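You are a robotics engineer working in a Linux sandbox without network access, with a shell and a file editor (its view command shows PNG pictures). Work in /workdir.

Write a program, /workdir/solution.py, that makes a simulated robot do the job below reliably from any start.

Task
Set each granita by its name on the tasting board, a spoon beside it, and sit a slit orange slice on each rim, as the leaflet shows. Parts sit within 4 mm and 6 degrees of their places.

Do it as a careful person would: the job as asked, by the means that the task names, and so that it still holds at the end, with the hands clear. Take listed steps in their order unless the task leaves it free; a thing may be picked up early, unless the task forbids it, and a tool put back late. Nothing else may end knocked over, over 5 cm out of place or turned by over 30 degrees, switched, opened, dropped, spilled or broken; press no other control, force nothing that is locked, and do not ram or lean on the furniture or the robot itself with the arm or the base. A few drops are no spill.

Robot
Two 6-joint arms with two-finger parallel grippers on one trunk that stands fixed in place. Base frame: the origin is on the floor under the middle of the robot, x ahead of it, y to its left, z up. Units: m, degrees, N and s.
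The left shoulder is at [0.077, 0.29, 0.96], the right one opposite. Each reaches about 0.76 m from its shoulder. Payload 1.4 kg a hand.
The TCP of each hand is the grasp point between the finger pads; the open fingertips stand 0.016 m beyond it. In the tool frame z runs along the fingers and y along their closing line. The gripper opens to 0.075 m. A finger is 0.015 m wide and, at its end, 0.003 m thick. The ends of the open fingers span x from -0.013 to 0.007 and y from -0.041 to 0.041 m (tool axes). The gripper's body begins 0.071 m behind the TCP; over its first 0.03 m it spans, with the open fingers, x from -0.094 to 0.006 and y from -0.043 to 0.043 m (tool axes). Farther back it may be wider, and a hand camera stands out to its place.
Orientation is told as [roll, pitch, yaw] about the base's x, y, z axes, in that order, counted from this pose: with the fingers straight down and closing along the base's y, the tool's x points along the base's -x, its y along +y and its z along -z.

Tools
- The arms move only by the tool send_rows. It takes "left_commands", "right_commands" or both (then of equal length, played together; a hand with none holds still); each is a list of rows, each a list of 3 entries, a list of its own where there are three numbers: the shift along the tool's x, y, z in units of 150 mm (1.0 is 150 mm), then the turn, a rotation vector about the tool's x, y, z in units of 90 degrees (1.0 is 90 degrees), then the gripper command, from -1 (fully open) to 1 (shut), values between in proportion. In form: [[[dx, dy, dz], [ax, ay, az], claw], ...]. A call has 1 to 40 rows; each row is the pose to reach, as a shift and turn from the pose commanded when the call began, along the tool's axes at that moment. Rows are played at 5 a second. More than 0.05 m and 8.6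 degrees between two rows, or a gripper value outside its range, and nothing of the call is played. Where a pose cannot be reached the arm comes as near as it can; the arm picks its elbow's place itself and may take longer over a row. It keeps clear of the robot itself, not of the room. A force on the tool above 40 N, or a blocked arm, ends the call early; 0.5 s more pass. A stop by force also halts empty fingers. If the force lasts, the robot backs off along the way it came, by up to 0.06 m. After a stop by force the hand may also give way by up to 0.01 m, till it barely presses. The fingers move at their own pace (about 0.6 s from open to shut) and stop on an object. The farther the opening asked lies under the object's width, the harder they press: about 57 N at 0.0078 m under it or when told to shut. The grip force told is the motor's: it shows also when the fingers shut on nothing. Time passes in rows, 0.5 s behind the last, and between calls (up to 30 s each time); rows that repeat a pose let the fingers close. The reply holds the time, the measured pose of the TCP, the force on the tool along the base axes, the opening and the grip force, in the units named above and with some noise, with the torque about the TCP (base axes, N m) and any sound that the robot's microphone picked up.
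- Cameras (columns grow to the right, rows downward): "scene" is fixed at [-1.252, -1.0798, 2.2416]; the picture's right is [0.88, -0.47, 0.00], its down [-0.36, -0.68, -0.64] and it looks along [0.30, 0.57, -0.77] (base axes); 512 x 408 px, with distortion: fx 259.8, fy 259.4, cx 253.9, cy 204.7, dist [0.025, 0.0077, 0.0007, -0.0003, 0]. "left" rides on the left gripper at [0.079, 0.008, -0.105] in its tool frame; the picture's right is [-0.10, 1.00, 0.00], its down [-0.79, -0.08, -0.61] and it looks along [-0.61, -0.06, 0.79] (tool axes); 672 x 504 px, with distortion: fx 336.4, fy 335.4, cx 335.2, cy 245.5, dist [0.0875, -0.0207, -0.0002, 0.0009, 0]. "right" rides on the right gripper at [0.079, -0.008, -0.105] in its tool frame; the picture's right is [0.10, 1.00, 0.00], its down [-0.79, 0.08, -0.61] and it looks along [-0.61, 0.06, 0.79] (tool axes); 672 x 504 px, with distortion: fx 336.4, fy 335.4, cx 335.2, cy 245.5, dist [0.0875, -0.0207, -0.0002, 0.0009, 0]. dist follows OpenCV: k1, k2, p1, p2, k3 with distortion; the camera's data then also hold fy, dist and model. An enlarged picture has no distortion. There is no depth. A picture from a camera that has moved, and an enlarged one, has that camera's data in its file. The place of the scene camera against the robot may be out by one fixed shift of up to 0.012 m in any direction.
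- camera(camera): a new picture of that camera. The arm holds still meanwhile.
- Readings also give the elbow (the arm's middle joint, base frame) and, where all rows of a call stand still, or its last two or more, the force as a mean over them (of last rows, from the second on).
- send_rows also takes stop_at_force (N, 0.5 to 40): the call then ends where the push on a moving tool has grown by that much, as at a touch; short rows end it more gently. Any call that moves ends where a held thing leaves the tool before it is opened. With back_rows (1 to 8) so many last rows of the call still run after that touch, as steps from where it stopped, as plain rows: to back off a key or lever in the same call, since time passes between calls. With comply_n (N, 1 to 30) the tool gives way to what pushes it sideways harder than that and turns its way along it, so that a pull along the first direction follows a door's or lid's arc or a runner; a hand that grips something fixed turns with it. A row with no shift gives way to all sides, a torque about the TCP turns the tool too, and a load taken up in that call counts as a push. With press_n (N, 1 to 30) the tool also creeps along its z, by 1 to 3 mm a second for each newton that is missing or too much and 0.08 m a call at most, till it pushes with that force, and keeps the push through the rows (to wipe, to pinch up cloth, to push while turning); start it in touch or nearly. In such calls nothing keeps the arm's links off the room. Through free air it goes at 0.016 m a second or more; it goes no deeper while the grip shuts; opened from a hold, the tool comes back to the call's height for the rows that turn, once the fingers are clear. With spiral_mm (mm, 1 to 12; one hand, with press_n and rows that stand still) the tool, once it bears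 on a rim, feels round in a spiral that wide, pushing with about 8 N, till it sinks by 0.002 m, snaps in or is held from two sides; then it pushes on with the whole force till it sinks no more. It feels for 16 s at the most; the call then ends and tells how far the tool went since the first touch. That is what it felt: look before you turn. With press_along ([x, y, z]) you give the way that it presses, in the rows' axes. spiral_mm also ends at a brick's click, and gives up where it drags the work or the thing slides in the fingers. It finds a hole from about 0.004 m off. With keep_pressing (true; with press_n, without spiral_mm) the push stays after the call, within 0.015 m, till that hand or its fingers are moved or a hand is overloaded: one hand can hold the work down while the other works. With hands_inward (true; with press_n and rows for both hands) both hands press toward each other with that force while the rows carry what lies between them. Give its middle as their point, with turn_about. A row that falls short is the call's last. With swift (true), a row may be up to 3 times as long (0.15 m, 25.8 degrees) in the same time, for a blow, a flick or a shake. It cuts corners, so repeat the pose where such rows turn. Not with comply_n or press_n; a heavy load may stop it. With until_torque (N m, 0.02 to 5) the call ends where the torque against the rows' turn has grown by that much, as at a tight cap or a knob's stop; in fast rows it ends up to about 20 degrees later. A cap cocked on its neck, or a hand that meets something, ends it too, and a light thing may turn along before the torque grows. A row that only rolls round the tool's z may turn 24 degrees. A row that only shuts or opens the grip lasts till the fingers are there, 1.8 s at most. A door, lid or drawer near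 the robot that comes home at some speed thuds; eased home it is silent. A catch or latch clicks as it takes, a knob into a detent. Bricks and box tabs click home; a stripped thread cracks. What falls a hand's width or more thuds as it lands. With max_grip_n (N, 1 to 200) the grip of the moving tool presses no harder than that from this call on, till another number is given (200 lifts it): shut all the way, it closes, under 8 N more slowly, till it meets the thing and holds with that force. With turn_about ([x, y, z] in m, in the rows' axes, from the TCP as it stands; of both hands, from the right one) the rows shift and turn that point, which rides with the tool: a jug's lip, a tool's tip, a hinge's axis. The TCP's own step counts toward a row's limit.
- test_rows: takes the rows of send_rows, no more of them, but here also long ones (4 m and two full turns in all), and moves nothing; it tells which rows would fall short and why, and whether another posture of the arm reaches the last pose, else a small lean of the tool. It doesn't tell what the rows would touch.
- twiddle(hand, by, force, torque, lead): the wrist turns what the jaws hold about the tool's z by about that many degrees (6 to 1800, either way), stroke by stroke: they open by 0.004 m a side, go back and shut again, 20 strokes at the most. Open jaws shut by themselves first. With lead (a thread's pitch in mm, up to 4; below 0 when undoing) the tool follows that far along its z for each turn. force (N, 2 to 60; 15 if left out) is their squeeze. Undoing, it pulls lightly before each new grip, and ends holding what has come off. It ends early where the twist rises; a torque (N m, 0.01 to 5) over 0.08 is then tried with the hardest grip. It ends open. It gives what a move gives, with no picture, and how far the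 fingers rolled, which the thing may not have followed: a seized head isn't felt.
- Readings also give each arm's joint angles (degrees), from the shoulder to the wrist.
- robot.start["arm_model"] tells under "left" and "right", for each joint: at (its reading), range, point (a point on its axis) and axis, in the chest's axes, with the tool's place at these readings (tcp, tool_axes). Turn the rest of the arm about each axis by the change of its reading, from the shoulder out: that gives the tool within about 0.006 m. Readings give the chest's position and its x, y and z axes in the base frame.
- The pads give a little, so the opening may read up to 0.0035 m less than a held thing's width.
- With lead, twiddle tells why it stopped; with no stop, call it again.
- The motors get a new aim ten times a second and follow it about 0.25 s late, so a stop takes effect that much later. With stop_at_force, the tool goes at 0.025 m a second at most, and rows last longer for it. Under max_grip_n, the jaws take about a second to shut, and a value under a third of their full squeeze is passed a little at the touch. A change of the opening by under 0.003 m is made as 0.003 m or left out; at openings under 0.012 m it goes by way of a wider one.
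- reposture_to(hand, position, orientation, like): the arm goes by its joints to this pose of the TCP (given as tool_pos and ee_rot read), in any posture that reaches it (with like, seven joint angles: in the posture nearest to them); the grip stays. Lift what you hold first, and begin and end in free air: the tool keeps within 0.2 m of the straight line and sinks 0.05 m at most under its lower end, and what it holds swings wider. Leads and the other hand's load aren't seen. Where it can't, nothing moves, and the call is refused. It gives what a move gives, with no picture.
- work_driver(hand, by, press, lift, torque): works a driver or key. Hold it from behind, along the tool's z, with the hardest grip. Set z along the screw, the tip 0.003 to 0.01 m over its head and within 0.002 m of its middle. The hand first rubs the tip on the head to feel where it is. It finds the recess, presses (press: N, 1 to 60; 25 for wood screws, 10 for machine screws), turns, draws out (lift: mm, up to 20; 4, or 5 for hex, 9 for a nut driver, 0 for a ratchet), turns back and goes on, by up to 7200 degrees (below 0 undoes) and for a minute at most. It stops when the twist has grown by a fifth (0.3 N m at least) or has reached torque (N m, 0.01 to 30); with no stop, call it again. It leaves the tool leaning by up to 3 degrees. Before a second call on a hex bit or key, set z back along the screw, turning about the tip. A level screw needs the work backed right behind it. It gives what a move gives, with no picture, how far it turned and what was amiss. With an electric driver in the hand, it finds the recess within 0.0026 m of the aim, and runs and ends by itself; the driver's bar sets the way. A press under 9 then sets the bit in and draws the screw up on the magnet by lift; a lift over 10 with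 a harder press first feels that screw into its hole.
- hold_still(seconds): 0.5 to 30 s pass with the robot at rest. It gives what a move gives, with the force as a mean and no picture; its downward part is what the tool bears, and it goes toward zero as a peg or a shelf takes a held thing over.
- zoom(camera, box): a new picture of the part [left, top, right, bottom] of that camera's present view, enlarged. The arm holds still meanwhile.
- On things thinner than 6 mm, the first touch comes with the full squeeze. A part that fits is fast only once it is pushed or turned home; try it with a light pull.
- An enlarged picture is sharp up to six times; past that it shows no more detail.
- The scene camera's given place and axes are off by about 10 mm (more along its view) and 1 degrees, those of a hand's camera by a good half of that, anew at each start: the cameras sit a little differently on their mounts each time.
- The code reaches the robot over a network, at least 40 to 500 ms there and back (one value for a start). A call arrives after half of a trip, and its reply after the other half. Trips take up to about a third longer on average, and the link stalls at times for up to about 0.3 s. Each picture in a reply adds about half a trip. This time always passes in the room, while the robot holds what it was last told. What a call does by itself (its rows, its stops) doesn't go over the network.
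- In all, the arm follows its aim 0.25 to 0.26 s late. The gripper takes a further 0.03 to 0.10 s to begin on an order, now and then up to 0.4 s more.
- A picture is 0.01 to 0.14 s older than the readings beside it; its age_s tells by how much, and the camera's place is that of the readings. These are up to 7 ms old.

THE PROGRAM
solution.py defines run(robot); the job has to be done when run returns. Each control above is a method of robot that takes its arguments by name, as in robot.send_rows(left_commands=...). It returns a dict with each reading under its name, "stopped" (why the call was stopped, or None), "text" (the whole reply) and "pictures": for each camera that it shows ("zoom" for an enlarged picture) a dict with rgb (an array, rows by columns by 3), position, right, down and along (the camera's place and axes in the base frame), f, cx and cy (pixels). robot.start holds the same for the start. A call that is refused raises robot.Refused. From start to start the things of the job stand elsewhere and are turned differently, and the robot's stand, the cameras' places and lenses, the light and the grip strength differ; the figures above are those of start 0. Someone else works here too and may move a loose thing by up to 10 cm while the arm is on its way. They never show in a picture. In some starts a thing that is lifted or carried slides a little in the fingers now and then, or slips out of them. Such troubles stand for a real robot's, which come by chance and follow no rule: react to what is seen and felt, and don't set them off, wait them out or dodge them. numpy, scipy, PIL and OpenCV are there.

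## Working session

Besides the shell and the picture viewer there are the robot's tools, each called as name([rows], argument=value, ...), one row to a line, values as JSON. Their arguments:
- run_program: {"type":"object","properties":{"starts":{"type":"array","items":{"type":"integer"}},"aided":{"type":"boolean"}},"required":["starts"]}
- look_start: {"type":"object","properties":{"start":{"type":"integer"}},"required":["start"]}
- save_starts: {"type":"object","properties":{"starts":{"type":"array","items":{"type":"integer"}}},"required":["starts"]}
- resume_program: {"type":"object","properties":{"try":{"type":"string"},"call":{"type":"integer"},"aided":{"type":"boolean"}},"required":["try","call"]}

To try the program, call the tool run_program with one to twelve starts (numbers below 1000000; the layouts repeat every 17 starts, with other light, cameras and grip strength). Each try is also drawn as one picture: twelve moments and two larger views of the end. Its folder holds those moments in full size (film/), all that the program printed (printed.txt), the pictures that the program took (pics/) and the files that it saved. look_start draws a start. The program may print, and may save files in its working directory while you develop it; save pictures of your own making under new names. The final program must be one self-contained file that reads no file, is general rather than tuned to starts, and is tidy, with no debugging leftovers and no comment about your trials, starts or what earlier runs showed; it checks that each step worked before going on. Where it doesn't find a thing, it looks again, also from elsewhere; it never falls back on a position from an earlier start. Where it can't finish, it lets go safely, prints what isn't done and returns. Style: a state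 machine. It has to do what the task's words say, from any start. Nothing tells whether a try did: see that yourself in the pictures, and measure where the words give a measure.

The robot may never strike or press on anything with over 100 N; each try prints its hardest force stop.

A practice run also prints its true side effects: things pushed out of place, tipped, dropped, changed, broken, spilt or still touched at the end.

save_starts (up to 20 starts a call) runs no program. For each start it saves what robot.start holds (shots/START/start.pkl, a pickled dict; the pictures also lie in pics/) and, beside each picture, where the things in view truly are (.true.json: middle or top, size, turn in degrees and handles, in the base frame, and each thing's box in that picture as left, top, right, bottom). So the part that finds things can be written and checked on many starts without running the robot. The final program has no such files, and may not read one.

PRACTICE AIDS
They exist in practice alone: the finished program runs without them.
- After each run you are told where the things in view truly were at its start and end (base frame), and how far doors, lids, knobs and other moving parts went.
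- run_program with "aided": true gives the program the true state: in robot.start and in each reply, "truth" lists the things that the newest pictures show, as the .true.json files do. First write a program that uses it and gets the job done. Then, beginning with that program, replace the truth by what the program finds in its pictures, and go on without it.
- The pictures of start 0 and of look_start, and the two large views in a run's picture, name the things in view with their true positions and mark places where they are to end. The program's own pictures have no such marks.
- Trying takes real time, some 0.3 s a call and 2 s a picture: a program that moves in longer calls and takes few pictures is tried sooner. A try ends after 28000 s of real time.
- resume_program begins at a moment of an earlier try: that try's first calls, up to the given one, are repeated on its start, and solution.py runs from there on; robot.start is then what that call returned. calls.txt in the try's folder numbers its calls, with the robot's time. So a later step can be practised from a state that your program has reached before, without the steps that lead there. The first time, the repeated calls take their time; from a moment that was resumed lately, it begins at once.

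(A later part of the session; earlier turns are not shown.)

View /workdir/m.png

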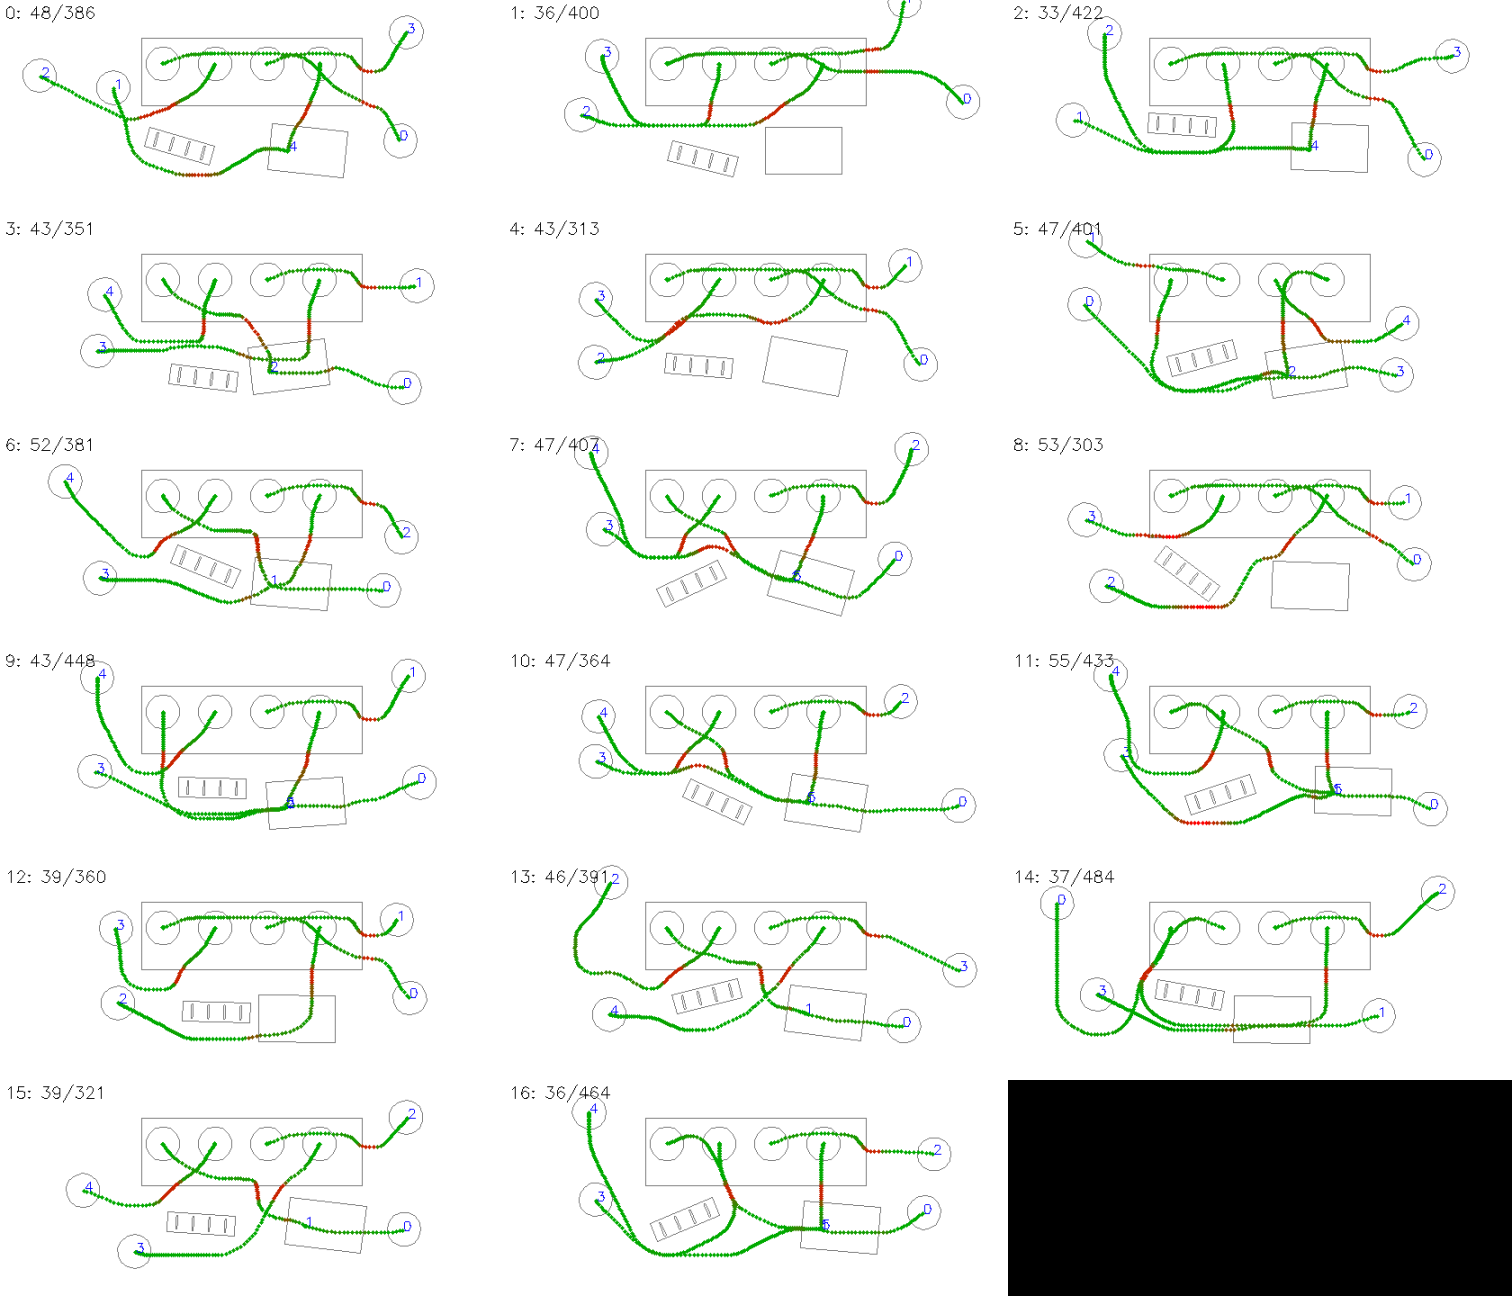

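```bash
cd /workdir; ls; ls src dev | head -100; wc -l src/*.py solution.py; cmp solution.py dev/solution_035.py && echo same
```

```text
__pycache__
a.txt
b.txt
build.sh
cy.sh
dev
dry.sh
hh.sh
km.py
lay.png
lay.py
lay2.py
lg.sh
log.txt
m.png
mont.py
pics
runs
shots
solution.py
src
st.sh
start0
sv.py
t.py
t2.py
dev:
D.pkl
R.npy
anch.py
ba.py
ba2.py
c1.pkl
c10.pkl
c11.pkl
c12.pkl
c14.pkl
c15.pkl
c2.pkl
c203.pkl
c3.pkl
c5.pkl
c6.pkl
c7.pkl
c9.pkl
cal.py
carry.py
cases0.pkl
cases8.pkl
ck.py
col.pkl
col.py
det.py
det2.py
e033.txt
e035.txt
e1.py
e2.py
e3.py
e4.py
e5.py
e6.py
e7.py
ed.py
edge.py
ends.py
ends2.py
exp.py
exp9.py
expl.py
f11.py
f12.py
f13.py
f14.py
f15.py
f16.py
f2.py
f3.py
f4.py
f5.py
fake.py
feas.py
fg.py
fing.pkl
fing.py
fing2.py
fingP.pkl
free.py
free1.pkl
free10.pkl
free11.pkl
free12.pkl
free14.pkl
free15.pkl
free2.pkl
free3.pkl
free5.pkl
free6.pkl
free7.pkl
free9.pkl
gb.py
geo.py
geo2.py
hg.py
hg2.py
hyp.pkl
hyp.py
id.py
kin.py
kin_old.py
layouts.pkl
lean.py
lib.py
log.py
meas.pkl
meas.py
mv.py
pk.py
pu.py
pv.py
r203.py
r203b.py
r203c.py
r203d.py
replay.py
res.py
   158 src/10_kin.py
   215 src/20_arm.py
   210 src/30_view.py
   148 src/40_shapes.py
    90 src/50_calib.py
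   251 src/60_locate.py
   239 src/70_space.py
   143 src/75_plan.py
   249 src/80_cell.py
   195 src/85_hands.py
   297 src/90_job.py
  2126 solution.py
  4321 total
same
```

```bash
cd /workdir; cat src/70_space.py
```

```text
# ---------------------------------------------------------------- free space

# A solid is (low corner, high corner) in mm: a box if these are x, y, z, a ring or disc if they are radius, z.
SOLIDS = {
    "spoon": [((-59, -5, 0), (-25, 5, 6)), ((-25, -3, 3), (22, 3, 8.5)), ((22, -12.3, 0), (59, 12.3, 8))],
    "glass": [((35.4, 70), (37.8, 86)), ((-9, 37), (36.3, 69)), ((-9, 69), (25, 78)), ((-9, 78), (20, 90)),
              ((-9, 78), (18.5, 96)), ((-9, 78), (16, 102)), ((-9, 78), (11, 107)), ((-9, 0), (8, 40)), ((-9, 0), (28, 4))],
    "slice": [((-9, -1.5), (16, 1.5))],
    "garnish": [((-9, -7), (20, 7))],
    "rail": [((-75, -22, 0), (75, 22, 4)), ((-70, -1, 0), (70, 1, 34))],
    "rest": [((-85, -52, 0), (85, 52, 5)), ((-80, 28, 0), (80, 51, 14)), ((-80, -51, 0), (80, -41, 14))],
    "board": [((-245, -75, -18), (245, 75, -4)), ((-245, 63, -4), (245, 75, 0)), ((-245, -75, -4), (245, -63, 0))]
    + [((-243.5 + k * PITCH, -75, -4), (min(245, -156.5 + k * PITCH), 75, 0)) for k in range(5)],
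    "backdrop": [((-260, 110 + z / 5, z), (260, 300, z + 70)) for z in range(-20, 200, 70)] + [((-900, 300, 0), (900, 900, 900))],
    "robot": [((-120, -435, 0), (172, 435, 867)), ((-120, -80, 0), (60, 80, 1700)),
              ((0, 245, 0), (115, 355, 1000)), ((0, -355, 0), (115, -245, 1000))],
    "hand": [((-30, -15, -15), (7, 15, 15)), ((-75, -35, -62), (7, 35, -15)), ((-100, -56, -104), (12, 56, -60)),
             ((-94, -50, -216), (6, 50, -104)), ((0, -26, -148), (102, 26, -96))],
    "forearm": [((-295, -50, -110), (50, 50, 50))],
    "upper arm": [((-55, -50, -290), (55, 50, 50))],
}
SKYLINE = TABLE + 0.125   # nothing that stands on the table is taller
TABLE_FRONT = -0.23       # a glass that is no farther before the board's middle is over the table
SKIM = 16                 # mm by which a load clears what it passes


@functools.cache
def hull(kind):
    """Points on a kind of thing that span its solids."""
    return np.vstack([np.array(list(itertools.product(*zip(low, high)))) * MM if len(low) == 3 else
                      np.vstack([circle(high[0], z, 14)[:, 0] for z in (low[1], high[1])]) for low, high in SOLIDS[kind]])


def distance(points, things, floor=TABLE):
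    """Distance in mm from each point to the table or the nearest of the things."""
    flat = points.reshape(-1, 3)
    least = (flat[:, 2] - floor) / MM
    for thing in things:
        size = np.linalg.norm(hull(thing.kind), axis=1).max()
        near = np.flatnonzero(np.sum((flat - thing.pose[:3, 3]) ** 2, axis=1) < (size + 0.075) ** 2)
        local = carry(inv(thing.pose), flat[near]) / MM
        if len(SOLIDS[thing.kind][0][0]) == 2:
            local = np.c_[np.hypot(local[:, 0], local[:, 1]), local[:, 2]]
        for low, high in SOLIDS[thing.kind] * bool(len(near)):
            out = np.maximum(low - local, local - high)
            least[near] = np.minimum(least[near], np.linalg.norm(np.maximum(out, 0), axis=1) + np.minimum(out.max(axis=1), 0))
    return least.reshape(points.shape[:-1])


def hand_balls(width):
    """Balls (x, y, z, radius in mm) that cover the hand, with more room the farther from the fingertips."""
    balls = []
    for z in (12.5, 8, 2, -5, -13, -23, -35, -48, -63):
        r = np.interp(-z, [-14, 0, 13, 32, 63], [1.4, 2.5, 3.7, 7.5, 13])
        for x in np.linspace(FINGER_FACE - r, FINGER_FACE - END_WIDTH + 0.9 * (z - FINGER_END) + r, 4 + (z < 0)):
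            balls += [(x, side * (width / MM / 2 + r), z, r + max(0, -z - 13) * 0.08) for side in (1, -1)]
    balls += [(x, y, -82, 22) for x in (-10, -44, -78) for y in (-34, 0, 34)]
    balls += [(-44, 0, -120, 40), (-44, 0, -166, 50), (76, 0, -122, 26), (42, 0, -130, 14), (12, 0, -130, 14)]
    return np.array(balls)


def clearance(arm, q, width, things, load=None):
    """Least room in mm that hand, arm and load (points in tool axes) have in each posture."""
    balls = hand_balls(width)
    if load is not None:
        balls = np.vstack([balls, np.c_[load / MM, np.zeros(len(load))]])
    elbow, end = (link[:, None, :3, 3] for link in links(arm.hand, q)[:2])
    forearm = elbow + (end - elbow) * np.linspace(0, 1, 4)[:, None]
    points = np.concatenate([carry(arm.tool(q), balls[:, :3] * MM), forearm], axis=1)
    return (distance(points, things) - np.r_[balls[:, 3], 55, 45, 45, 50]).min(axis=1)


def limbs(arm):
    """An arm as things that are in the other's way."""
    elbow, end, _, tool = links(arm.hand, arm.joints())
    return [Thing("upper arm", elbow), Thing("forearm", end), Thing("hand", tool)]


def line_of_sight(arm, q, point, things, beyond):
    """Least room in mm round the camera's line to a point, from so far off that point."""
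    eyes = (arm.tool(q) @ arm.mount)[:, :3, 3]
    return distance(np.linspace(point + beyond * unit(eyes - point), eyes, 22), things, 0).min(axis=0)


def strain(arm, q):
    """How awkward postures are: near the joints' ends, nearly stretched or with the wrist twisted."""
    spare = arm.spare(q)
    cost = np.sum(np.maximum(0, 1 - spare / [15, 15, 25, 14, 18, 14]) ** 2 * [3, 3, 8, 3, 3, 3], axis=-1)
    cost += np.sum((q[..., 4:] / 150) ** 2, axis=-1)
    return np.where(spare.min(axis=-1) > 1.5, cost + 3 * np.maximum(0, 4 - spare.min(axis=-1)), np.inf)


def unsteadiness(arm, q):
    """Strain for fine work, which suffers well before the elbow is straight."""
    return strain(arm, q) + np.maximum(0, 60 - q[..., 2]) ** 2 / 160


def stations(arm, q):
    """Postures that are raised from a given one or drawn back toward the shoulder."""
    T = arm.tool(q)
    back = rz(bearing(shoulder(arm.hand) - T[:3, 3]))
    offsets = [(pull + rise / 4, aside, rise) for rise in (0, 15, 35, 80, 130)
               for pull, aside in ((-4, 0), (60, 0), (120, 0), (180, 0), (90, 60), (90, -60))]
    others = arm.solve(move(carry(back, np.array(offsets[1:]) * MM)) @ T)
    others = np.vstack([others] + [q - [0, lift, -0.5 * lift, 0.3 * lift, 0, 0] for lift in (12, 25)])
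    return others[strain(arm, others) < 12]


def tolls(arm, ends, things, room, load, q):
    """What postures cost for their want of margin, which near the two end postures of a way need only grow."""
    q = np.vstack([ends, q])
    spots = arm.tool(q)[:, :3, 3] / MM
    have = np.c_[arm.spare(q).min(axis=1), spots[:, 2], clearance(arm, q, arm.width, things, load)]
    enough = (have[:2] + cdist(spots, spots[:2])[..., None] * [0, 0.5, 0.15]).min(axis=1) - 1.5
    spare, height, free = np.where(have < enough, have, np.inf)[2:].T
    return np.select([(spare < 2) | (free < room / 3), free < room / 2, free < room, (height < SKYLINE / MM) & (load is None)],
                     [np.inf, 20000, 5000, 1500])


def cheapest(costs):
    """The nodes on the cheapest way from node 0 to node 1, given what each hop costs."""
    remaining, onward = csgraph.dijkstra(costs.T, indices=1, return_predecessors=True)
    if np.isinf(remaining[0]):
        raise Setback("an arm has no free way")
    path = [0]
    while path[-1] != 1:
        path.append(onward[path[-1]])
    return path


def ramped(points):
    """The least heights, no lower than those of some points, that lead gently from each to the others."""
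    return np.max(points[:, 2] - cdist(points[:, :2], points[:, :2]) / 2, axis=1)


def skimmed(arm, way, things, load):
    """A way that is lowered till its load just clears what it passes, so that a load that slips does not fall far."""
    tools, drops = arm.tool(np.vstack([arm.joints(), way])), np.arange(2, 100, 2)
    q = arm.solve(shift(0, 0, -drops * MM)[:, None] @ tools[1:-1]).reshape(-1, 6)
    free = (clearance(arm, q, arm.width, things, load) > SKIM) & (arm.spare(q).min(axis=1) > 5)
    slack = 2 * MM * np.pad(np.cumprod(free.reshape(len(drops), -1), axis=0).sum(axis=0), 1)
    lowest = ramped(tools[:, :3, 3] - np.outer(slack, UP))
    return arm.solve(shift(0, 0, np.minimum(lowest - tools[:, 2, 3], 0)) @ tools)[1:]


def route(arm, goal, things, room, load=None):
    """Postures that lead to a goal posture with so much room if it can be had.

    A load is carried low, round things rather than over them. An empty hand keeps over the skyline where it can.
    """
    def leg(a, b):
        return np.linspace(a, b, int(np.linalg.norm((a - b) * levers) / 12) + 2)[1:]

    levers, ends = [10, 9, 6, 4, 3, 2], np.array([arm.joints(), goal])
    toll = functools.partial(tolls, arm, ends, things, room, load)
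    nodes = np.vstack([ends] + [stations(arm, q) for q in (*ends, ends.mean(axis=0))])
    heights = arm.tool(nodes)[:, 2, 3] / MM
    rise = np.maximum(heights - heights[:2].max() - 20, 0) * (load is not None)
    lengths = cdist(nodes * levers, nodes * levers) * (1 + np.add.outer(rise, rise) / 50) + 40
    costs, checked = lengths + np.maximum.outer(*[toll(nodes)] * 2), {}
    while True:
        path = cheapest(costs)
        hops = list(zip(path, path[1:]))
        hop = next((hop for hop in hops if hop not in checked), None)
        if hop is None:
            way = np.vstack([checked[hop] for hop in hops])
            return way if load is None else skimmed(arm, way, things, load)
        checked[hop] = leg(*nodes[list(hop)])
        costs[hop] = lengths[hop] + toll(checked[hop]).max()


def footing(spots, things):
    """The height in mm of the lowest ground close round each of some spots, down to which a glass would fall or topple."""
    heights = np.arange(2, 20, 3)
    columns = spots[:, None] * [1, 1, 0] + np.outer(TABLE + heights * MM, UP)
    ground = np.max(heights * (distance(columns, things, 0) < 0.5), axis=1)
    return np.where(cdist(spots[:, :2], spots[:, :2]) < 0.015, ground, np.inf).min(axis=1)


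def level_route(arm, goal, things, hold, board, step=0.01):
    """Postures that take a held glass to a goal posture upright, low and over flat ground as far as there is any."""
    def postures(feet):
        away = cdist(feet[:, :2], stops[:, :2])
        turns = stances[np.round((len(stances) - 1) * away[:, 0] / (away.sum(axis=1) + 1e-9)).astype(int)]
        return arm.solve(move(feet) @ rz(bearing(feet - shoulder(arm.hand))) @ turns @ inv(hold))

    ends = np.array([arm.joints(), goal])
    toll = functools.partial(tolls, arm, ends, things, SKIM, carry(hold, hull("glass")))
    stops = (arm.tool(ends) @ hold)[:, :3, 3]
    first, last = rz(-bearing(stops - shoulder(arm.hand))) @ move(-stops) @ arm.tool(ends) @ hold
    stances = np.array([nudge(first, turn) for turn in np.linspace(0, gap(first, last), 400)])
    x, y, _ = np.sort(carry(inv(board), stops).T)
    grid = floor_grid(x + [-0.08, 0.08], (min(y[0], TABLE_FRONT), y[1] + 0.04), 0, step)
    feet = np.vstack([stops, carry(board, grid.reshape(-1, 3))])
    ground, costs = footing(feet, things), np.r_[1, 1, np.full(len(feet) - 2, np.inf)]
    for level in (18, 24, 30, 35, 41, 52, 66, 95, 130):
        spots = feet * [1, 1, 0] + (TABLE + level * MM) * UP
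        q = postures(spots)
        cost = np.interp(level - ground, [26, 36, 130], [1, 11, 40]) + strain(arm, q) / 3
        better = (cost < costs) & (distance(spots, things) > SKIM / 2)
        cost[better] += toll(q[better]) / 100
        better &= cost < costs
        feet[better], costs[better] = spots[better], cost[better]
    lengths = cdist(feet[:, :2], feet[:, :2]) + 1e-6
    path = cheapest(np.where(lengths < 2.3 * step, lengths * np.maximum.outer(costs, costs), np.inf))
    track = np.vstack([stops[0], ndimage.gaussian_filter1d(feet[path], 1, axis=0, mode="nearest"), stops[1]])
    track[:, 2] = ramped(feet[[0, *path, 1]])
    q = postures(track)
    way = np.vstack([ends[0], arm.line(arm.tool(), arm.tool(q[0])), q, arm.line(arm.tool(q[-1]), arm.tool(goal))])
    if np.isinf(toll(way).max()) or np.abs(np.diff(way, axis=0)).max() > 25:
        raise Setback("an arm has no level way for a glass")
    return way[1:]


def viewpoint(arm, at, things, reach=0.26, elevation=60, heading=None, roll=None, floor=TABLE, room=24, squints=(0,)):
    """The posture for seeing a point clear of the fingers that is nearest to the wishes given, or None.

    Several headings may be given, if they serve equally well. Squints put the point to the picture's side.
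    """
    headings, elevations, rolls, scales, squints = combinations(
        range(-165, 166, 15), range(15, 91, 7), range(-110, 111, 22), (0.85, 1, 1.2, 1.5, 1.9), squints)
    tools = (move(at) @ rz(headings) @ ry(elevations - 90) @ rz(rolls) @ shift(0, 0, reach * scales)
             @ rx(squints) @ ry(17) @ DOWN @ move(-arm.mount[:3, 3]))
    q = arm.solve(tools)
    cost = np.abs(elevations - elevation) / 10 + 6 * np.abs(np.log(scales)) + np.abs(q - arm.joints()).max(axis=1) / 120
    cost += (np.abs(q[:, 4]) + np.abs(squints)) / 100 + (np.abs(rolls) / 100 if roll is None else np.abs(rolls - roll) / 15)
    cost += 2 * strain(arm, q) + (0 if heading is None else np.abs(wrap(headings[:, None] - heading)).min(axis=1) / 15)
    order = np.argsort(cost)[:min(600, np.isfinite(cost).sum())]
    for k in range(0, len(order), 50):
        batch = q[order[k:k + 50]]
        balls = hand_balls(arm.width) * MM
        lowest = (carry(arm.tool(batch), balls[:, :3])[..., 2] - balls[:, 3]).min(axis=1)
        free = (lowest > floor) & (clearance(arm, batch, arm.width, things) > room)
        free &= line_of_sight(arm, batch, at, things, 0.065) > 10
        if free.any():
            return batch[free][0]
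    return None
```

```bash
cd /workdir; cat src/80_cell.py src/85_hands.py
```

```text
# ---------------------------------------------------------------- looking round the table

# How far a thing may seem to be from where it is known to be, by what the arms' calibration leaves (mm, degrees).
STRAY = collections.defaultdict(lambda: np.repeat([2.5, 0.3], 3), spoon=np.repeat([1.6, 0.25], 3),
                                board=np.repeat([3.5, 0.5], 3), slice=[0.1, 0.1, 1.6, 0.25, 0.25, 0.25])
# The share of its outline that is found if a thing is there, and the scores that make a find possible and sure.
MATCH = {"spoon": 0.5, "glass": 0.48, "slice": 0.42, "rail": 0.5, "rest": 0.5, "board": 0.55}
LIKELY = {"glass": (0.28, 0.4), "rail": (0.4, 0.53), "rest": (0.4, 0.5), "spoon": (0.33, 0.48), "slice": (0.3, 0.55)}
COUNT = {"glass": 4, "rail": 1, "rest": 1, "spoon": 4, "slice": 4}
# Where an arm looks for things, in mm from the board's middle: toward its own side, ahead and up.
SCAN = ((100, -20, 0), (-150, -170, 0), (0, -190, 0), (200, -200, 0), (380, -170, 0), (460, -30, 0), (330, 30, 50), (380, 160, 0))


class Cell:
    """The two arms and what is known of the table."""

    def __init__(self, robot):
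        self.arms = [Arm(robot, hand) for hand in SIDE]
        self.arms[0].partner, self.arms[1].partner = self.arms[::-1]
        self.lenses = {arm: robot.start["pictures"][arm.hand] for arm in self.arms}
        self.board, self.things, self.arm = None, [], None
        self.chance = np.random.default_rng(0)

    def every(self, kind):
        return [thing for thing in self.things if thing.kind == kind]

    def lacks(self, kind):
        return len(self.every(kind)) < COUNT[kind]

    def perch(self, pose):
        """The rail or glass on which a slice in some pose hangs, or None."""
        return next((thing for thing in self.every("glass") + self.every("rail")
                     if pose[2, 1] > 0.7 and distance(pose[:3, 3], [thing], 0) < 8), None)

    def obstacles(self, *but):
        fixed = [Thing("robot", np.eye(4)), self.board, Thing("backdrop", self.board.pose)]
        return fixed + [thing for thing in self.things if thing not in but]

    def nearer_arm(self, point):
        return min(self.arms, key=lambda arm: np.linalg.norm(point - shoulder(arm.hand)) - 0.04 * (arm is self.arm))

    def go(self, arm, q, room=22):
        arm.sweep(route(arm, q, self.obstacles() + limbs(arm.partner), room), 36)
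        arm.trim = np.eye(4)

    def park(self, arm):
        if np.abs(arm.joints() - parked(arm)).max() > 5:
            self.go(arm, parked(arm))
        if arm.shaken:
            arm.reposture(parked(arm))

    def travel(self, arm, q):
        """Make an arm the working one and take it to a posture, once the other one is out of the way."""
        self.park(arm.partner)
        self.arm = arm
        self.go(arm, q)

    def look(self, points=None, arm=None):
        """A view from where a hand is, enlarged on some points if they are given."""
        arm, box = arm or self.arm, None
        if points is not None:
            whole, rays = self.lenses[arm], carry(inv(arm.tool() @ arm.mount), points)
            size = np.array(whole["rgb"].shape[1::-1])
            uv = np.clip(lens(whole, rays), 0, size)
            half = size / 2 * max(1 / 6, whole["f"] * MM / rays[:, 2].mean() / 5.5, *(np.ptp(uv, axis=0) + 50) / size)
            if half[0] < 0.36 * size[0]:
                centre = np.clip((uv.min(axis=0) + uv.max(axis=0)) / 2, half, size - half)
                box = np.r_[centre - half, centre + half].astype(int).tolist()
        view = View(arm, arm.picture(box)).mask_robot()
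        return view.mask([carry(self.arm.tool(), piece) for piece in hand_pieces(self.arm.width) if arm is not self.arm])

    def look_at(self, thing, *more, arm=None):
        """An enlarged view of a thing, without what stands in front of it."""
        view = self.look(np.vstack([carry(one.pose, hull(one.kind)) for one in (thing, *more)]), arm)
        eye, middle = view.camera()[:3, 3], thing.middle()
        return view.mask([carry(other.pose, hull(other.kind)) for other in self.every("glass") + self.every("slice")
                          if np.linalg.norm(other.middle() - eye) < np.linalg.norm(middle - eye)
                          and distance(middle, [other], 0) > 15 and other not in more])

    def face(self, arm, point, *wishes, **limits):
        """Bring an arm's camera to bear on a point; False if it cannot."""
        q = viewpoint(arm, point, self.obstacles(), *wishes, **limits)
        if q is not None:
            self.travel(arm, q)
        return q is not None

    def post_watch(self, point, axis, elevation):
        """Have the idle arm look at a point along a level axis, well clear of the working one; False if it cannot."""
        headings = bearing(axis) + np.array([0, 180]) + self.chance.uniform(-10, 10)
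        q = viewpoint(self.arm.partner, point, self.obstacles() + limbs(self.arm), 0.36, elevation, headings,
                      room=50, squints=(0, 25, -25))
        if q is not None:
            self.go(self.arm.partner, q, 35)
        return q is not None

    def anchor(self, thing, view):
        """Trim a view and its arm's pose by where the view shows a thing, if it shows enough of it."""
        if thing is self.board:
            view.mask([carry(glass.pose, hull("glass")) for glass in self.every("glass")])
        pose, fit = locate(EDGES[thing.kind], thing.pose, [view], STRAY[thing.kind])
        if fit.match > MATCH[thing.kind] - 0.15 and fit.seen > 0.1:
            view.trim = view.arm.trim = thing.pose @ inv(pose) @ view.trim
        elif fit.seen > 0.22:
            raise Setback(f"the {thing.kind} is not where it was seen")

    def close_ups(self, arm, things, reach, sides):
        """Enlarged views of some things from those sides (elevation, heading) that the arm gets to.

        The views are trimmed by the glass or board that the first thing is on.
        """
        middle, perch = things[0].middle(), things[0].kind == "slice" and self.perch(things[0].pose)
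        on_glass = perch in self.every("glass")
        for side in sides:
            if self.face(arm, middle, reach, *side):
                if not on_glass and (np.abs(carry(inv(self.board.pose), middle)) < BOARD_CORNERS[2] * MM + UP).all():
                    self.anchor(self.board, self.look())
                view = self.look_at(*things)
                if on_glass:
                    self.anchor(perch, view)
                yield view

    def inspect(self, thing, arm=None):
        """Measure a thing's pose from close by and two sides; False if it is not there."""
        arm, views = arm or self.nearer_arm(thing.middle()), []
        ahead = bearing(thing.middle() - shoulder(arm.hand))
        angles = [(58, ahead + 22), (32, ahead - 22)] if thing.kind == "glass" else [(65, ahead + 30), (45, ahead - 30)]
        if thing.kind == "slice" and not lies_flat(thing):
            angles = [(high, ahead + wrap(2 * (bearing(thing.pose[:3, axis]) - ahead)) / 2) for high, axis in ((65, 0), (35, 2))]
        angles.append((self.chance.uniform(40, 70), ahead + self.chance.uniform(-45, 45)))
        for view in self.close_ups(arm, [thing], 0.23, angles):
            views.append(view)
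            if len(views) > 1:
                fallen = thing.kind == "slice" and not self.perch(thing.pose)
                pose, fit = (locate_fallen if fallen else locate_at_rest)(thing, views)
                if fit.match > MATCH[thing.kind] and fit.seen > 0.3:
                    if thing.kind == "slice" and self.perch(pose) in self.every("rail"):
                        pose[2, 3] += np.clip(TABLE + on_rail(0)[2, 3] - pose[2, 3], -0.004, 0.004)
                    thing.pose, thing.flavour = pose, thing.flavour and (flavour_at(pose, views) or thing.flavour)
                    return True
        return False

    def find_board(self, lift):
        """Sweep the room with each hand's camera, then look at the board from many postures to calibrate."""
        views = {arm: [] for arm in self.arms}
        for arm in self.arms:
            arm.reposture(parked(arm))
        for self.arm in self.arms:
            for swing in (20, -10, -35):
                self.arm.sweep(np.linspace(self.arm.joints(), [SIDE[self.arm.hand] * swing, 15, 66 - lift, 78, 0, 0], 8), 36)
                views[self.arm].append(self.look().mask_robot(14))
            self.arm.sweep(np.linspace(self.arm.joints(), parked(self.arm), 8), 36)
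        sweeps = sum(views.values(), [])
        rough = spot_board(sweeps)
        if rough is None:
            raise Setback("the tasting board was not found")
        self.board = Thing("board", rough)
        for arm in self.arms:
            s, ahead = SIDE[arm.hand], bearing(rough[:3, 1])
            for x, y, reach, elevation, heading, roll in (
                    (30, 0, 0.42, 50, -20, 15), (140, 0, 0.3, 50, 0, 0), (140, -30, 0.32, 28, 5, 0),
                    (20, -20, 0.3, 35, -25, 0), (-60, -30, 0.32, 35, -20, 0), (60, -30, 0.3, 40, 15, -25),
                    (80, -90, 0.3, 70, None, -80), (80, -90, 0.3, 70, None, 80)):
                if self.face(arm, carry(rough, [-s * x * MM, y * MM, 0]), reach, elevation,
                             None if heading is None else ahead + s * heading, s * roll, floor=SKYLINE + 0.015):
                    views[arm].append(self.look())
            fit_mount(arm, views[arm])
        close = [view for pair in itertools.zip_longest(*views.values()) for view in pair if view and view not in sweeps]
        self.board.pose, matched = calibrate(self.arms, close, rough)
        if any(sum(view.arm is arm for view in matched) < 5 for arm in self.arms):
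            raise Setback("the arms could not be calibrated on the board")
        for arm in self.arms:
            arm.jaws(0.016)
        return matched

    def scan(self, jitter):
        """Views of the table round the board, shifted by up to jitter mm."""
        views = []
        for arm in sorted(self.arms, key=lambda arm: arm is not self.arm):
            for x, y, z in SCAN:
                dx, dy, de = self.chance.uniform(-jitter, jitter, 3)
                spot = carry(self.board.pose, np.array([dx - SIDE[arm.hand] * x, y + dy, z]) * MM)
                if self.face(arm, spot, 0.32, 68 + de / 5, floor=SKYLINE + 0.015):
                    views.append(self.look())
        return views

    def look_round(self, spot):
        """Views of one spot from three sides."""
        arm = self.nearer_arm(spot)
        ahead = bearing(spot - shoulder(arm.hand)) + self.chance.uniform(-10, 10)
        return [self.look() for turn, elevation in ((35, 58), (0, 75), (-35, 58))
                if self.face(arm, spot, 0.27, elevation, ahead + turn, floor=SKYLINE + 0.015)]

    def board_has_moved(self, views):
        """Check the board's pose in some views, and follow it if it has been moved."""
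        def fitted(guess, spread):
            return locate(board_edges, guess, witnesses(views, guess[:3, 3]), spread)

        match = fitted(self.board.pose, STRAY["board"])[1].match
        rough = spot_board(views) if match < MATCH["board"] else None
        if rough is not None:
            pose, fit = fitted(rough, [5, 5, 0.01, 0.01, 0.01, 1])
            if fit.match > match and np.abs(gap(self.board.pose, pose) / STRAY["board"]).max() > 2:
                self.board.pose = pose
                return True
        return False

    def admit(self, finds):
        """Add finds to the things known while any of their kind is lacking; doubtful ones get a closer look."""
        doubts = 0
        for score, thing in finds:
            possible, sure = LIKELY[thing.kind]
            known = self.every(thing.kind)
            if not self.lacks(thing.kind) or score < possible or doubts > 3:
                break
            if any(same(thing, other) for other in known) or thing.kind == "glass" and not thing.flavour:
                continue
            doubts += score < sure
            self.things.append(thing)
            if score < sure and (not self.inspect(thing) or any(same(thing, other) for other in known)):
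                self.things.remove(thing)

    def identify(self, views):
        """Find whatever of the job's things is not known, in some views and in more of the spoon rest."""
        centre = carry(self.board.pose, [0, -0.2, 0])
        for kind, radius in (("glass", 0.75), ("rail", 0.45), ("rest", 0.45), ("spoon", 0.6)):
            for rest in self.every("rest") * (kind == "spoon" and self.lacks(kind)):
                views = views + self.look_round(rest.middle())
                self.admit(spoons_on(rest, views))
            if self.lacks(kind):
                self.admit(discover(kind, views, self.obstacles(), centre, radius))
        for support in self.every("rail") + self.every("glass"):
            if self.lacks("slice"):
                self.admit(slices_on(support, views))
        if self.lacks("slice"):
            self.admit(discover_slices(views, self.obstacles()))


def parked(arm, outward=30):
    return np.array([SIDE[arm.hand] * outward, -20, 100, 75, 0, 0])


def lies_flat(thing):
    return abs(thing.pose[2, 2]) > 0.7


def same(thing, other):
    return np.linalg.norm(thing.middle() - other.middle()) < 0.012 or bool(thing.flavour) and thing.flavour == other.flavour


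# ---------------------------------------------------------------- handling things

# How far a thing may sit off in the fingers if it has not slid, in its own axes (mm, degrees).
IN_HAND = {"spoon": [0.8, 0.5, 1, 2, 3, 1], "glass": [2, 1, 1.5, 2, 2, 0.01], "slice": [3.5, 3.5, 0.5, 0.5, 1, 4]}
LEANS = np.outer([0, 1.5, 3, 4.5, 6, 8], [1, -1]).ravel()[1:]    # degrees by which a held thing may be pitched to gain reach


class Hands(Cell):
    """Taking hold of a thing, steering it and letting it go."""

    def __init__(self, robot):
        super().__init__(robot)
        self.held, self.hold = None, None    # the thing between the fingers, and its pose in the tool's axes

    def widest(self, arm, thing, tool):
        """How far the fingers can open round a thing without crowding others."""
        openings = GRIPS[thing.kind].opening + np.array([6, 4, 2, 0]) * MM
        rooms = np.array([clearance(arm, arm.solve(tool[None]), opening, self.obstacles(thing))[0] for opening in openings])
        return openings[-1] if thing.kind == "glass" else openings[np.argmax(rooms >= min(2, rooms[-1] - 0.2))]

    def edge(self, tool, far, within=(3.5, 0.9, 4), tries=7):
        """Move the open fingers to so far from a grip, keeping them centred: within mm along, across and above the thing."""
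        axes = np.eye(4)
        axes[:3, 1], axes[:3, 2] = tool[:3, 1], backed_off(tool, 1)[:3, 3] - tool[:3, 3]
        axes[:3, 0] = np.cross(axes[:3, 1], axes[:3, 2])
        self.arm.glide(backed_off(tool, far))
        self.arm.settle(backed_off(tool, far), within, axes=axes, tries=tries)

    def reach_for(self, arm, thing, grip, opening, within):
        """Bring an arm's open fingers to a pose on a thing, after a last look at it on the way in."""
        tool, far = thing.pose @ grip, GRIPS[thing.kind].approach
        arm.jaws(opening)
        self.travel(arm, arm.solve(backed_off(tool, far)))
        self.edge(tool, 0.8 * far, (4, 2, 5))
        mark = self.perch(thing.pose) if thing.kind == "slice" and self.perch(thing.pose) in self.every("glass") else thing
        self.anchor(mark, self.look_at(mark))
        self.edge(tool, 0.4 * far)
        self.edge(tool, 0, within)
        if gap(tool, arm.tool())[2] > 2.5 + within[2]:
            self.edge(arm.tool(), 0.6 * far, tries=2)
            raise Setback(f"the fingers do not get down to a {thing.kind}")

    def grasp(self, arm, thing, grip, force):
        """Close an arm's fingers on a thing, which centres it and squares it up between them."""
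        self.reach_for(arm, thing, grip, self.widest(arm, thing, thing.pose @ grip), (2, 0.8, 1))
        miss = gap(np.eye(4), inv(arm.tool()) @ thing.pose @ grip)
        self.held, self.hold = thing, twist(miss * [1, 0, 1, 0, 1, 0]) @ inv(grip)
        arm.grip(force)
        if not arm.holds():
            raise Setback(f"the fingers missed a {thing.kind}")

    def haul(self, q):
        """Take the held thing slowly to a posture, once the other arm is out of the way."""
        arm, kind = self.arm, self.held.kind
        self.park(arm.partner)
        things = self.obstacles(self.held) + limbs(arm.partner)
        if kind == "glass":
            arm.sweep(level_route(arm, q, things, self.hold, self.board.pose), 9)
        else:
            arm.sweep(route(arm, q, things, SKIM + 2, carry(self.hold, hull(kind))), 9)
        arm.trim = np.eye(4)

    def orbit(self, tool, axis, start, stop):
        """Take the hand round an upright axis, between two angles that count from a tool pose."""
        self.arm.sweep(self.arm.solve(swung(tool, axis, np.linspace(start, stop, 20)[1:])), 14)

    def slide(self, arm, glass, push, swing):
        """Push a slice that hangs so many degrees short of its place along the rim, till the fingers are at a pose on the glass."""
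        tool, start = glass.pose @ push, max(swing, 0) + RUN_UP
        self.reach_for(arm, glass, rz(start) @ push, PUSHES.opening, (3, 1.5, 2))
        self.orbit(tool, glass.pose, start, 10)
        arm.settle(swung(tool, glass.pose, 8), (1.5, 1.5, 1.5), axes=glass.pose, tries=4)
        for _ in range(5):
            if gap(arm.tool(), tool)[:3] @ glass.pose[:3, 1] > 0.7:
                arm.settle(tool, (3, 0.6, 3), axes=glass.pose, tries=1)
        arm.glide(move(0.004 * (UP - glass.pose[:3, 1])) @ arm.tool())
        arm.glide(move(0.025 * UP - 0.006 * glass.pose[:3, 1]) @ arm.tool())

    def leaned(self, poses, point=np.eye(4)):
        """Poses of a frame on the held thing, pitched about the fingers' closing line by each of the leans."""
        axis = (self.hold @ point)[1, :3]
        return poses[..., None, :, :] @ np.array([twist([0, 0, 0, *(lean * axis)]) for lean in LEANS])

    def steer(self, pose, within=None, point=np.eye(4), **options):
        """Move the held thing until a frame on it is at a pose, within so many mm, or in one go if none are given."""
        arm, poses = self.arm, self.leaned(pose, point)
        tools = poses @ inv(self.hold @ point)
        best = np.argmin(2 * np.maximum(0, [3, 3, 7, 3, 3, 3] - arm.spare(arm.solve(tools))).sum(axis=1) + np.abs(LEANS))
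        arm.glide(tools[best], learn=0.6 if within else 0)
        if within:
            arm.settle(poses[best], within, point=self.hold @ point, **options)
        self.held.pose = arm.tool() @ self.hold

    def look_in_hand(self, *more):
        """Measure how the thing sits in the fingers; returns the view, with the thing left out of account."""
        arm, thing = self.arm, self.held
        thing.pose = arm.tool() @ self.hold
        if not arm.holds():
            raise Setback(f"a {thing.kind} has left the fingers")
        view = self.look_at(thing, *more)
        fits = [locate(EDGES[thing.kind], arm.tool() @ self.hold, [view], np.multiply(IN_HAND[thing.kind], slack))
                for slack in (1, 4)]
        pose, fit = fits[int(fits[1][1].match > fits[0][1].match + 0.06)]
        if fit.match < MATCH[thing.kind] - 0.22 and fit.seen > 0.3:
            raise Setback(f"a {thing.kind} is not seen in the fingers")
        thing.pose, self.hold = pose, inv(arm.tool()) @ pose
        return view.mask([carry(pose, hull(thing.kind))] * (thing.kind != "spoon"))

    def watch(self, support, spread):
        """Measure the held slice against its support with the idle arm's camera."""
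        view = self.look_at(support, self.held, arm=self.arm.partner)
        self.anchor(support, view)
        pose, fit = locate(slice_edges, self.held.pose, [view], spread)
        if fit.match < MATCH["slice"] + 0.1:
            pose, fit = best_fit([(pose, fit), locate(slice_edges, self.held.pose, [view], np.multiply(IN_HAND["slice"], 2))])
        if fit.match < MATCH["slice"] - 0.08:
            raise Setback("a slice is not seen in the fingers")
        self.held.pose, self.hold = pose, inv(self.arm.tool()) @ pose

    def sight(self, end, support, height):
        """Hold the thing so high over its end, as the hand's camera sees it and its support."""
        for _ in range(3):
            self.steer(shift(0, 0, height) @ end, (2.5, 2.5, 3))
            if support.kind in EDGES:
                self.anchor(support, self.look_in_hand(support))
            else:
                self.look_in_hand()
            if np.abs(gap(self.arm.tool() @ self.hold, shift(0, 0, height) @ end)[:3]).max() < 5:
                break

    def lay(self, end, support):
        self.sight(end, support, 0.014)
        self.steer(shift(0, 0, 0.005) @ end, (1.1, 0.8, 1.8), axes=end)
        self.steer(shift(0, 0, 0.0005) @ end)

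    def seat(self, end, support):
        """The recess is barely wider than the foot, so its near edge is dipped in and drawn to the wall first."""
        toe, dip = shift(-FOOT_RADIUS * MM, 0, 0), ry(-6)
        self.sight(end, support, 0.017)
        self.steer(end @ toe @ shift(0.003, 0, 0.008) @ dip, (1.2, 0.5, 1.5), toe, axes=end)
        self.steer(end @ toe @ shift(0.003, 0, 0.001) @ dip, (1.5, 0.6, 1.0), toe, axes=end, tries=5)
        self.steer(end @ toe @ shift(-0.002, 0, 0.001) @ dip, (1.6, 1.0, 1.2), toe, axes=end, tries=3)
        self.arm.weight /= 3
        self.steer(end @ toe @ shift(-0.002, 0, 0), point=toe)

    def hang(self, end, support):
        """Lower the slit over a rim or blade in stages. The hand sees the slice edge on, so the other arm watches."""
        arm, slice_, support = self.arm, self.held, self.perch(end) or support
        slice_.pose = arm.tool() @ self.hold
        watched = support.kind in EDGES
        if watched:
            self.anchor(support, self.look_at(support))
            watched = self.post_watch(end[:3, 3] + 0.01 * UP, end[:3, 2], 28)

        def miss(goal, spread):
            slice_.pose = arm.tool() @ self.hold
            if watched:
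                self.watch(support, spread)
            return gap(np.eye(4), inv(goal) @ slice_.pose)

        for _ in range(4):
            miss(end, IN_HAND["slice"])
            for height, within, tries in ((23, (0.7, 1.5, 1.2), 7), (13, (1.5, 2, 2), 2), (4, (1.5, 1.5, 1.5), 3)):
                goal = shift(0, 0, height * MM) @ end
                self.steer(goal, within, axes=end, tries=tries)
                aside, above = miss(goal, [1.5, 2.5, 0.2, 0.2, 0.2, 0.3])[:2]
                if abs(aside) > 2.8 or above > 4.5:
                    self.steer(shift(0, 0, (28 - height - above) * MM) @ slice_.pose, (4, 4, 5), tries=2)
                    break
            else:
                return self.steer(shift(0, 0, 0.0005 + 0.5 * max(above, 0) * MM) @ end)
        raise Setback("a slice does not go onto the rim")

    def let_go(self):
        arm, thing, far = self.arm, self.held, GRIPS[self.held.kind].approach
        arm.weight, self.held, self.hold = 0.0, None, None
        arm.jaws(self.widest(arm, thing, arm.tool()), 3)
        arm.sag = np.clip(arm.sag, -0.3, 0.1)
        self.edge(arm.tool(), 0.4 * far, tries=2)
        arm.glide(backed_off(arm.tool(), 0.6 * far))

    def clear_hand(self):
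        """If the fingers hold something, lower it till it is nearly down; then open them."""
        if self.held:
            drops = shift(0, 0, -np.arange(0, 0.2, 0.002)) @ self.arm.tool()
            q = self.arm.solve(drops)
            room = clearance(self.arm, q, self.arm.width, self.obstacles(self.held), carry(self.hold, hull(self.held.kind)))
            try:
                if self.arm.holds():
                    self.arm.glide(drops[np.argmax((room < 0) | (self.arm.spare(q).min(axis=1) < 1))])
            finally:
                self.held.pose = self.arm.tool() @ self.hold
                self.let_go()
```

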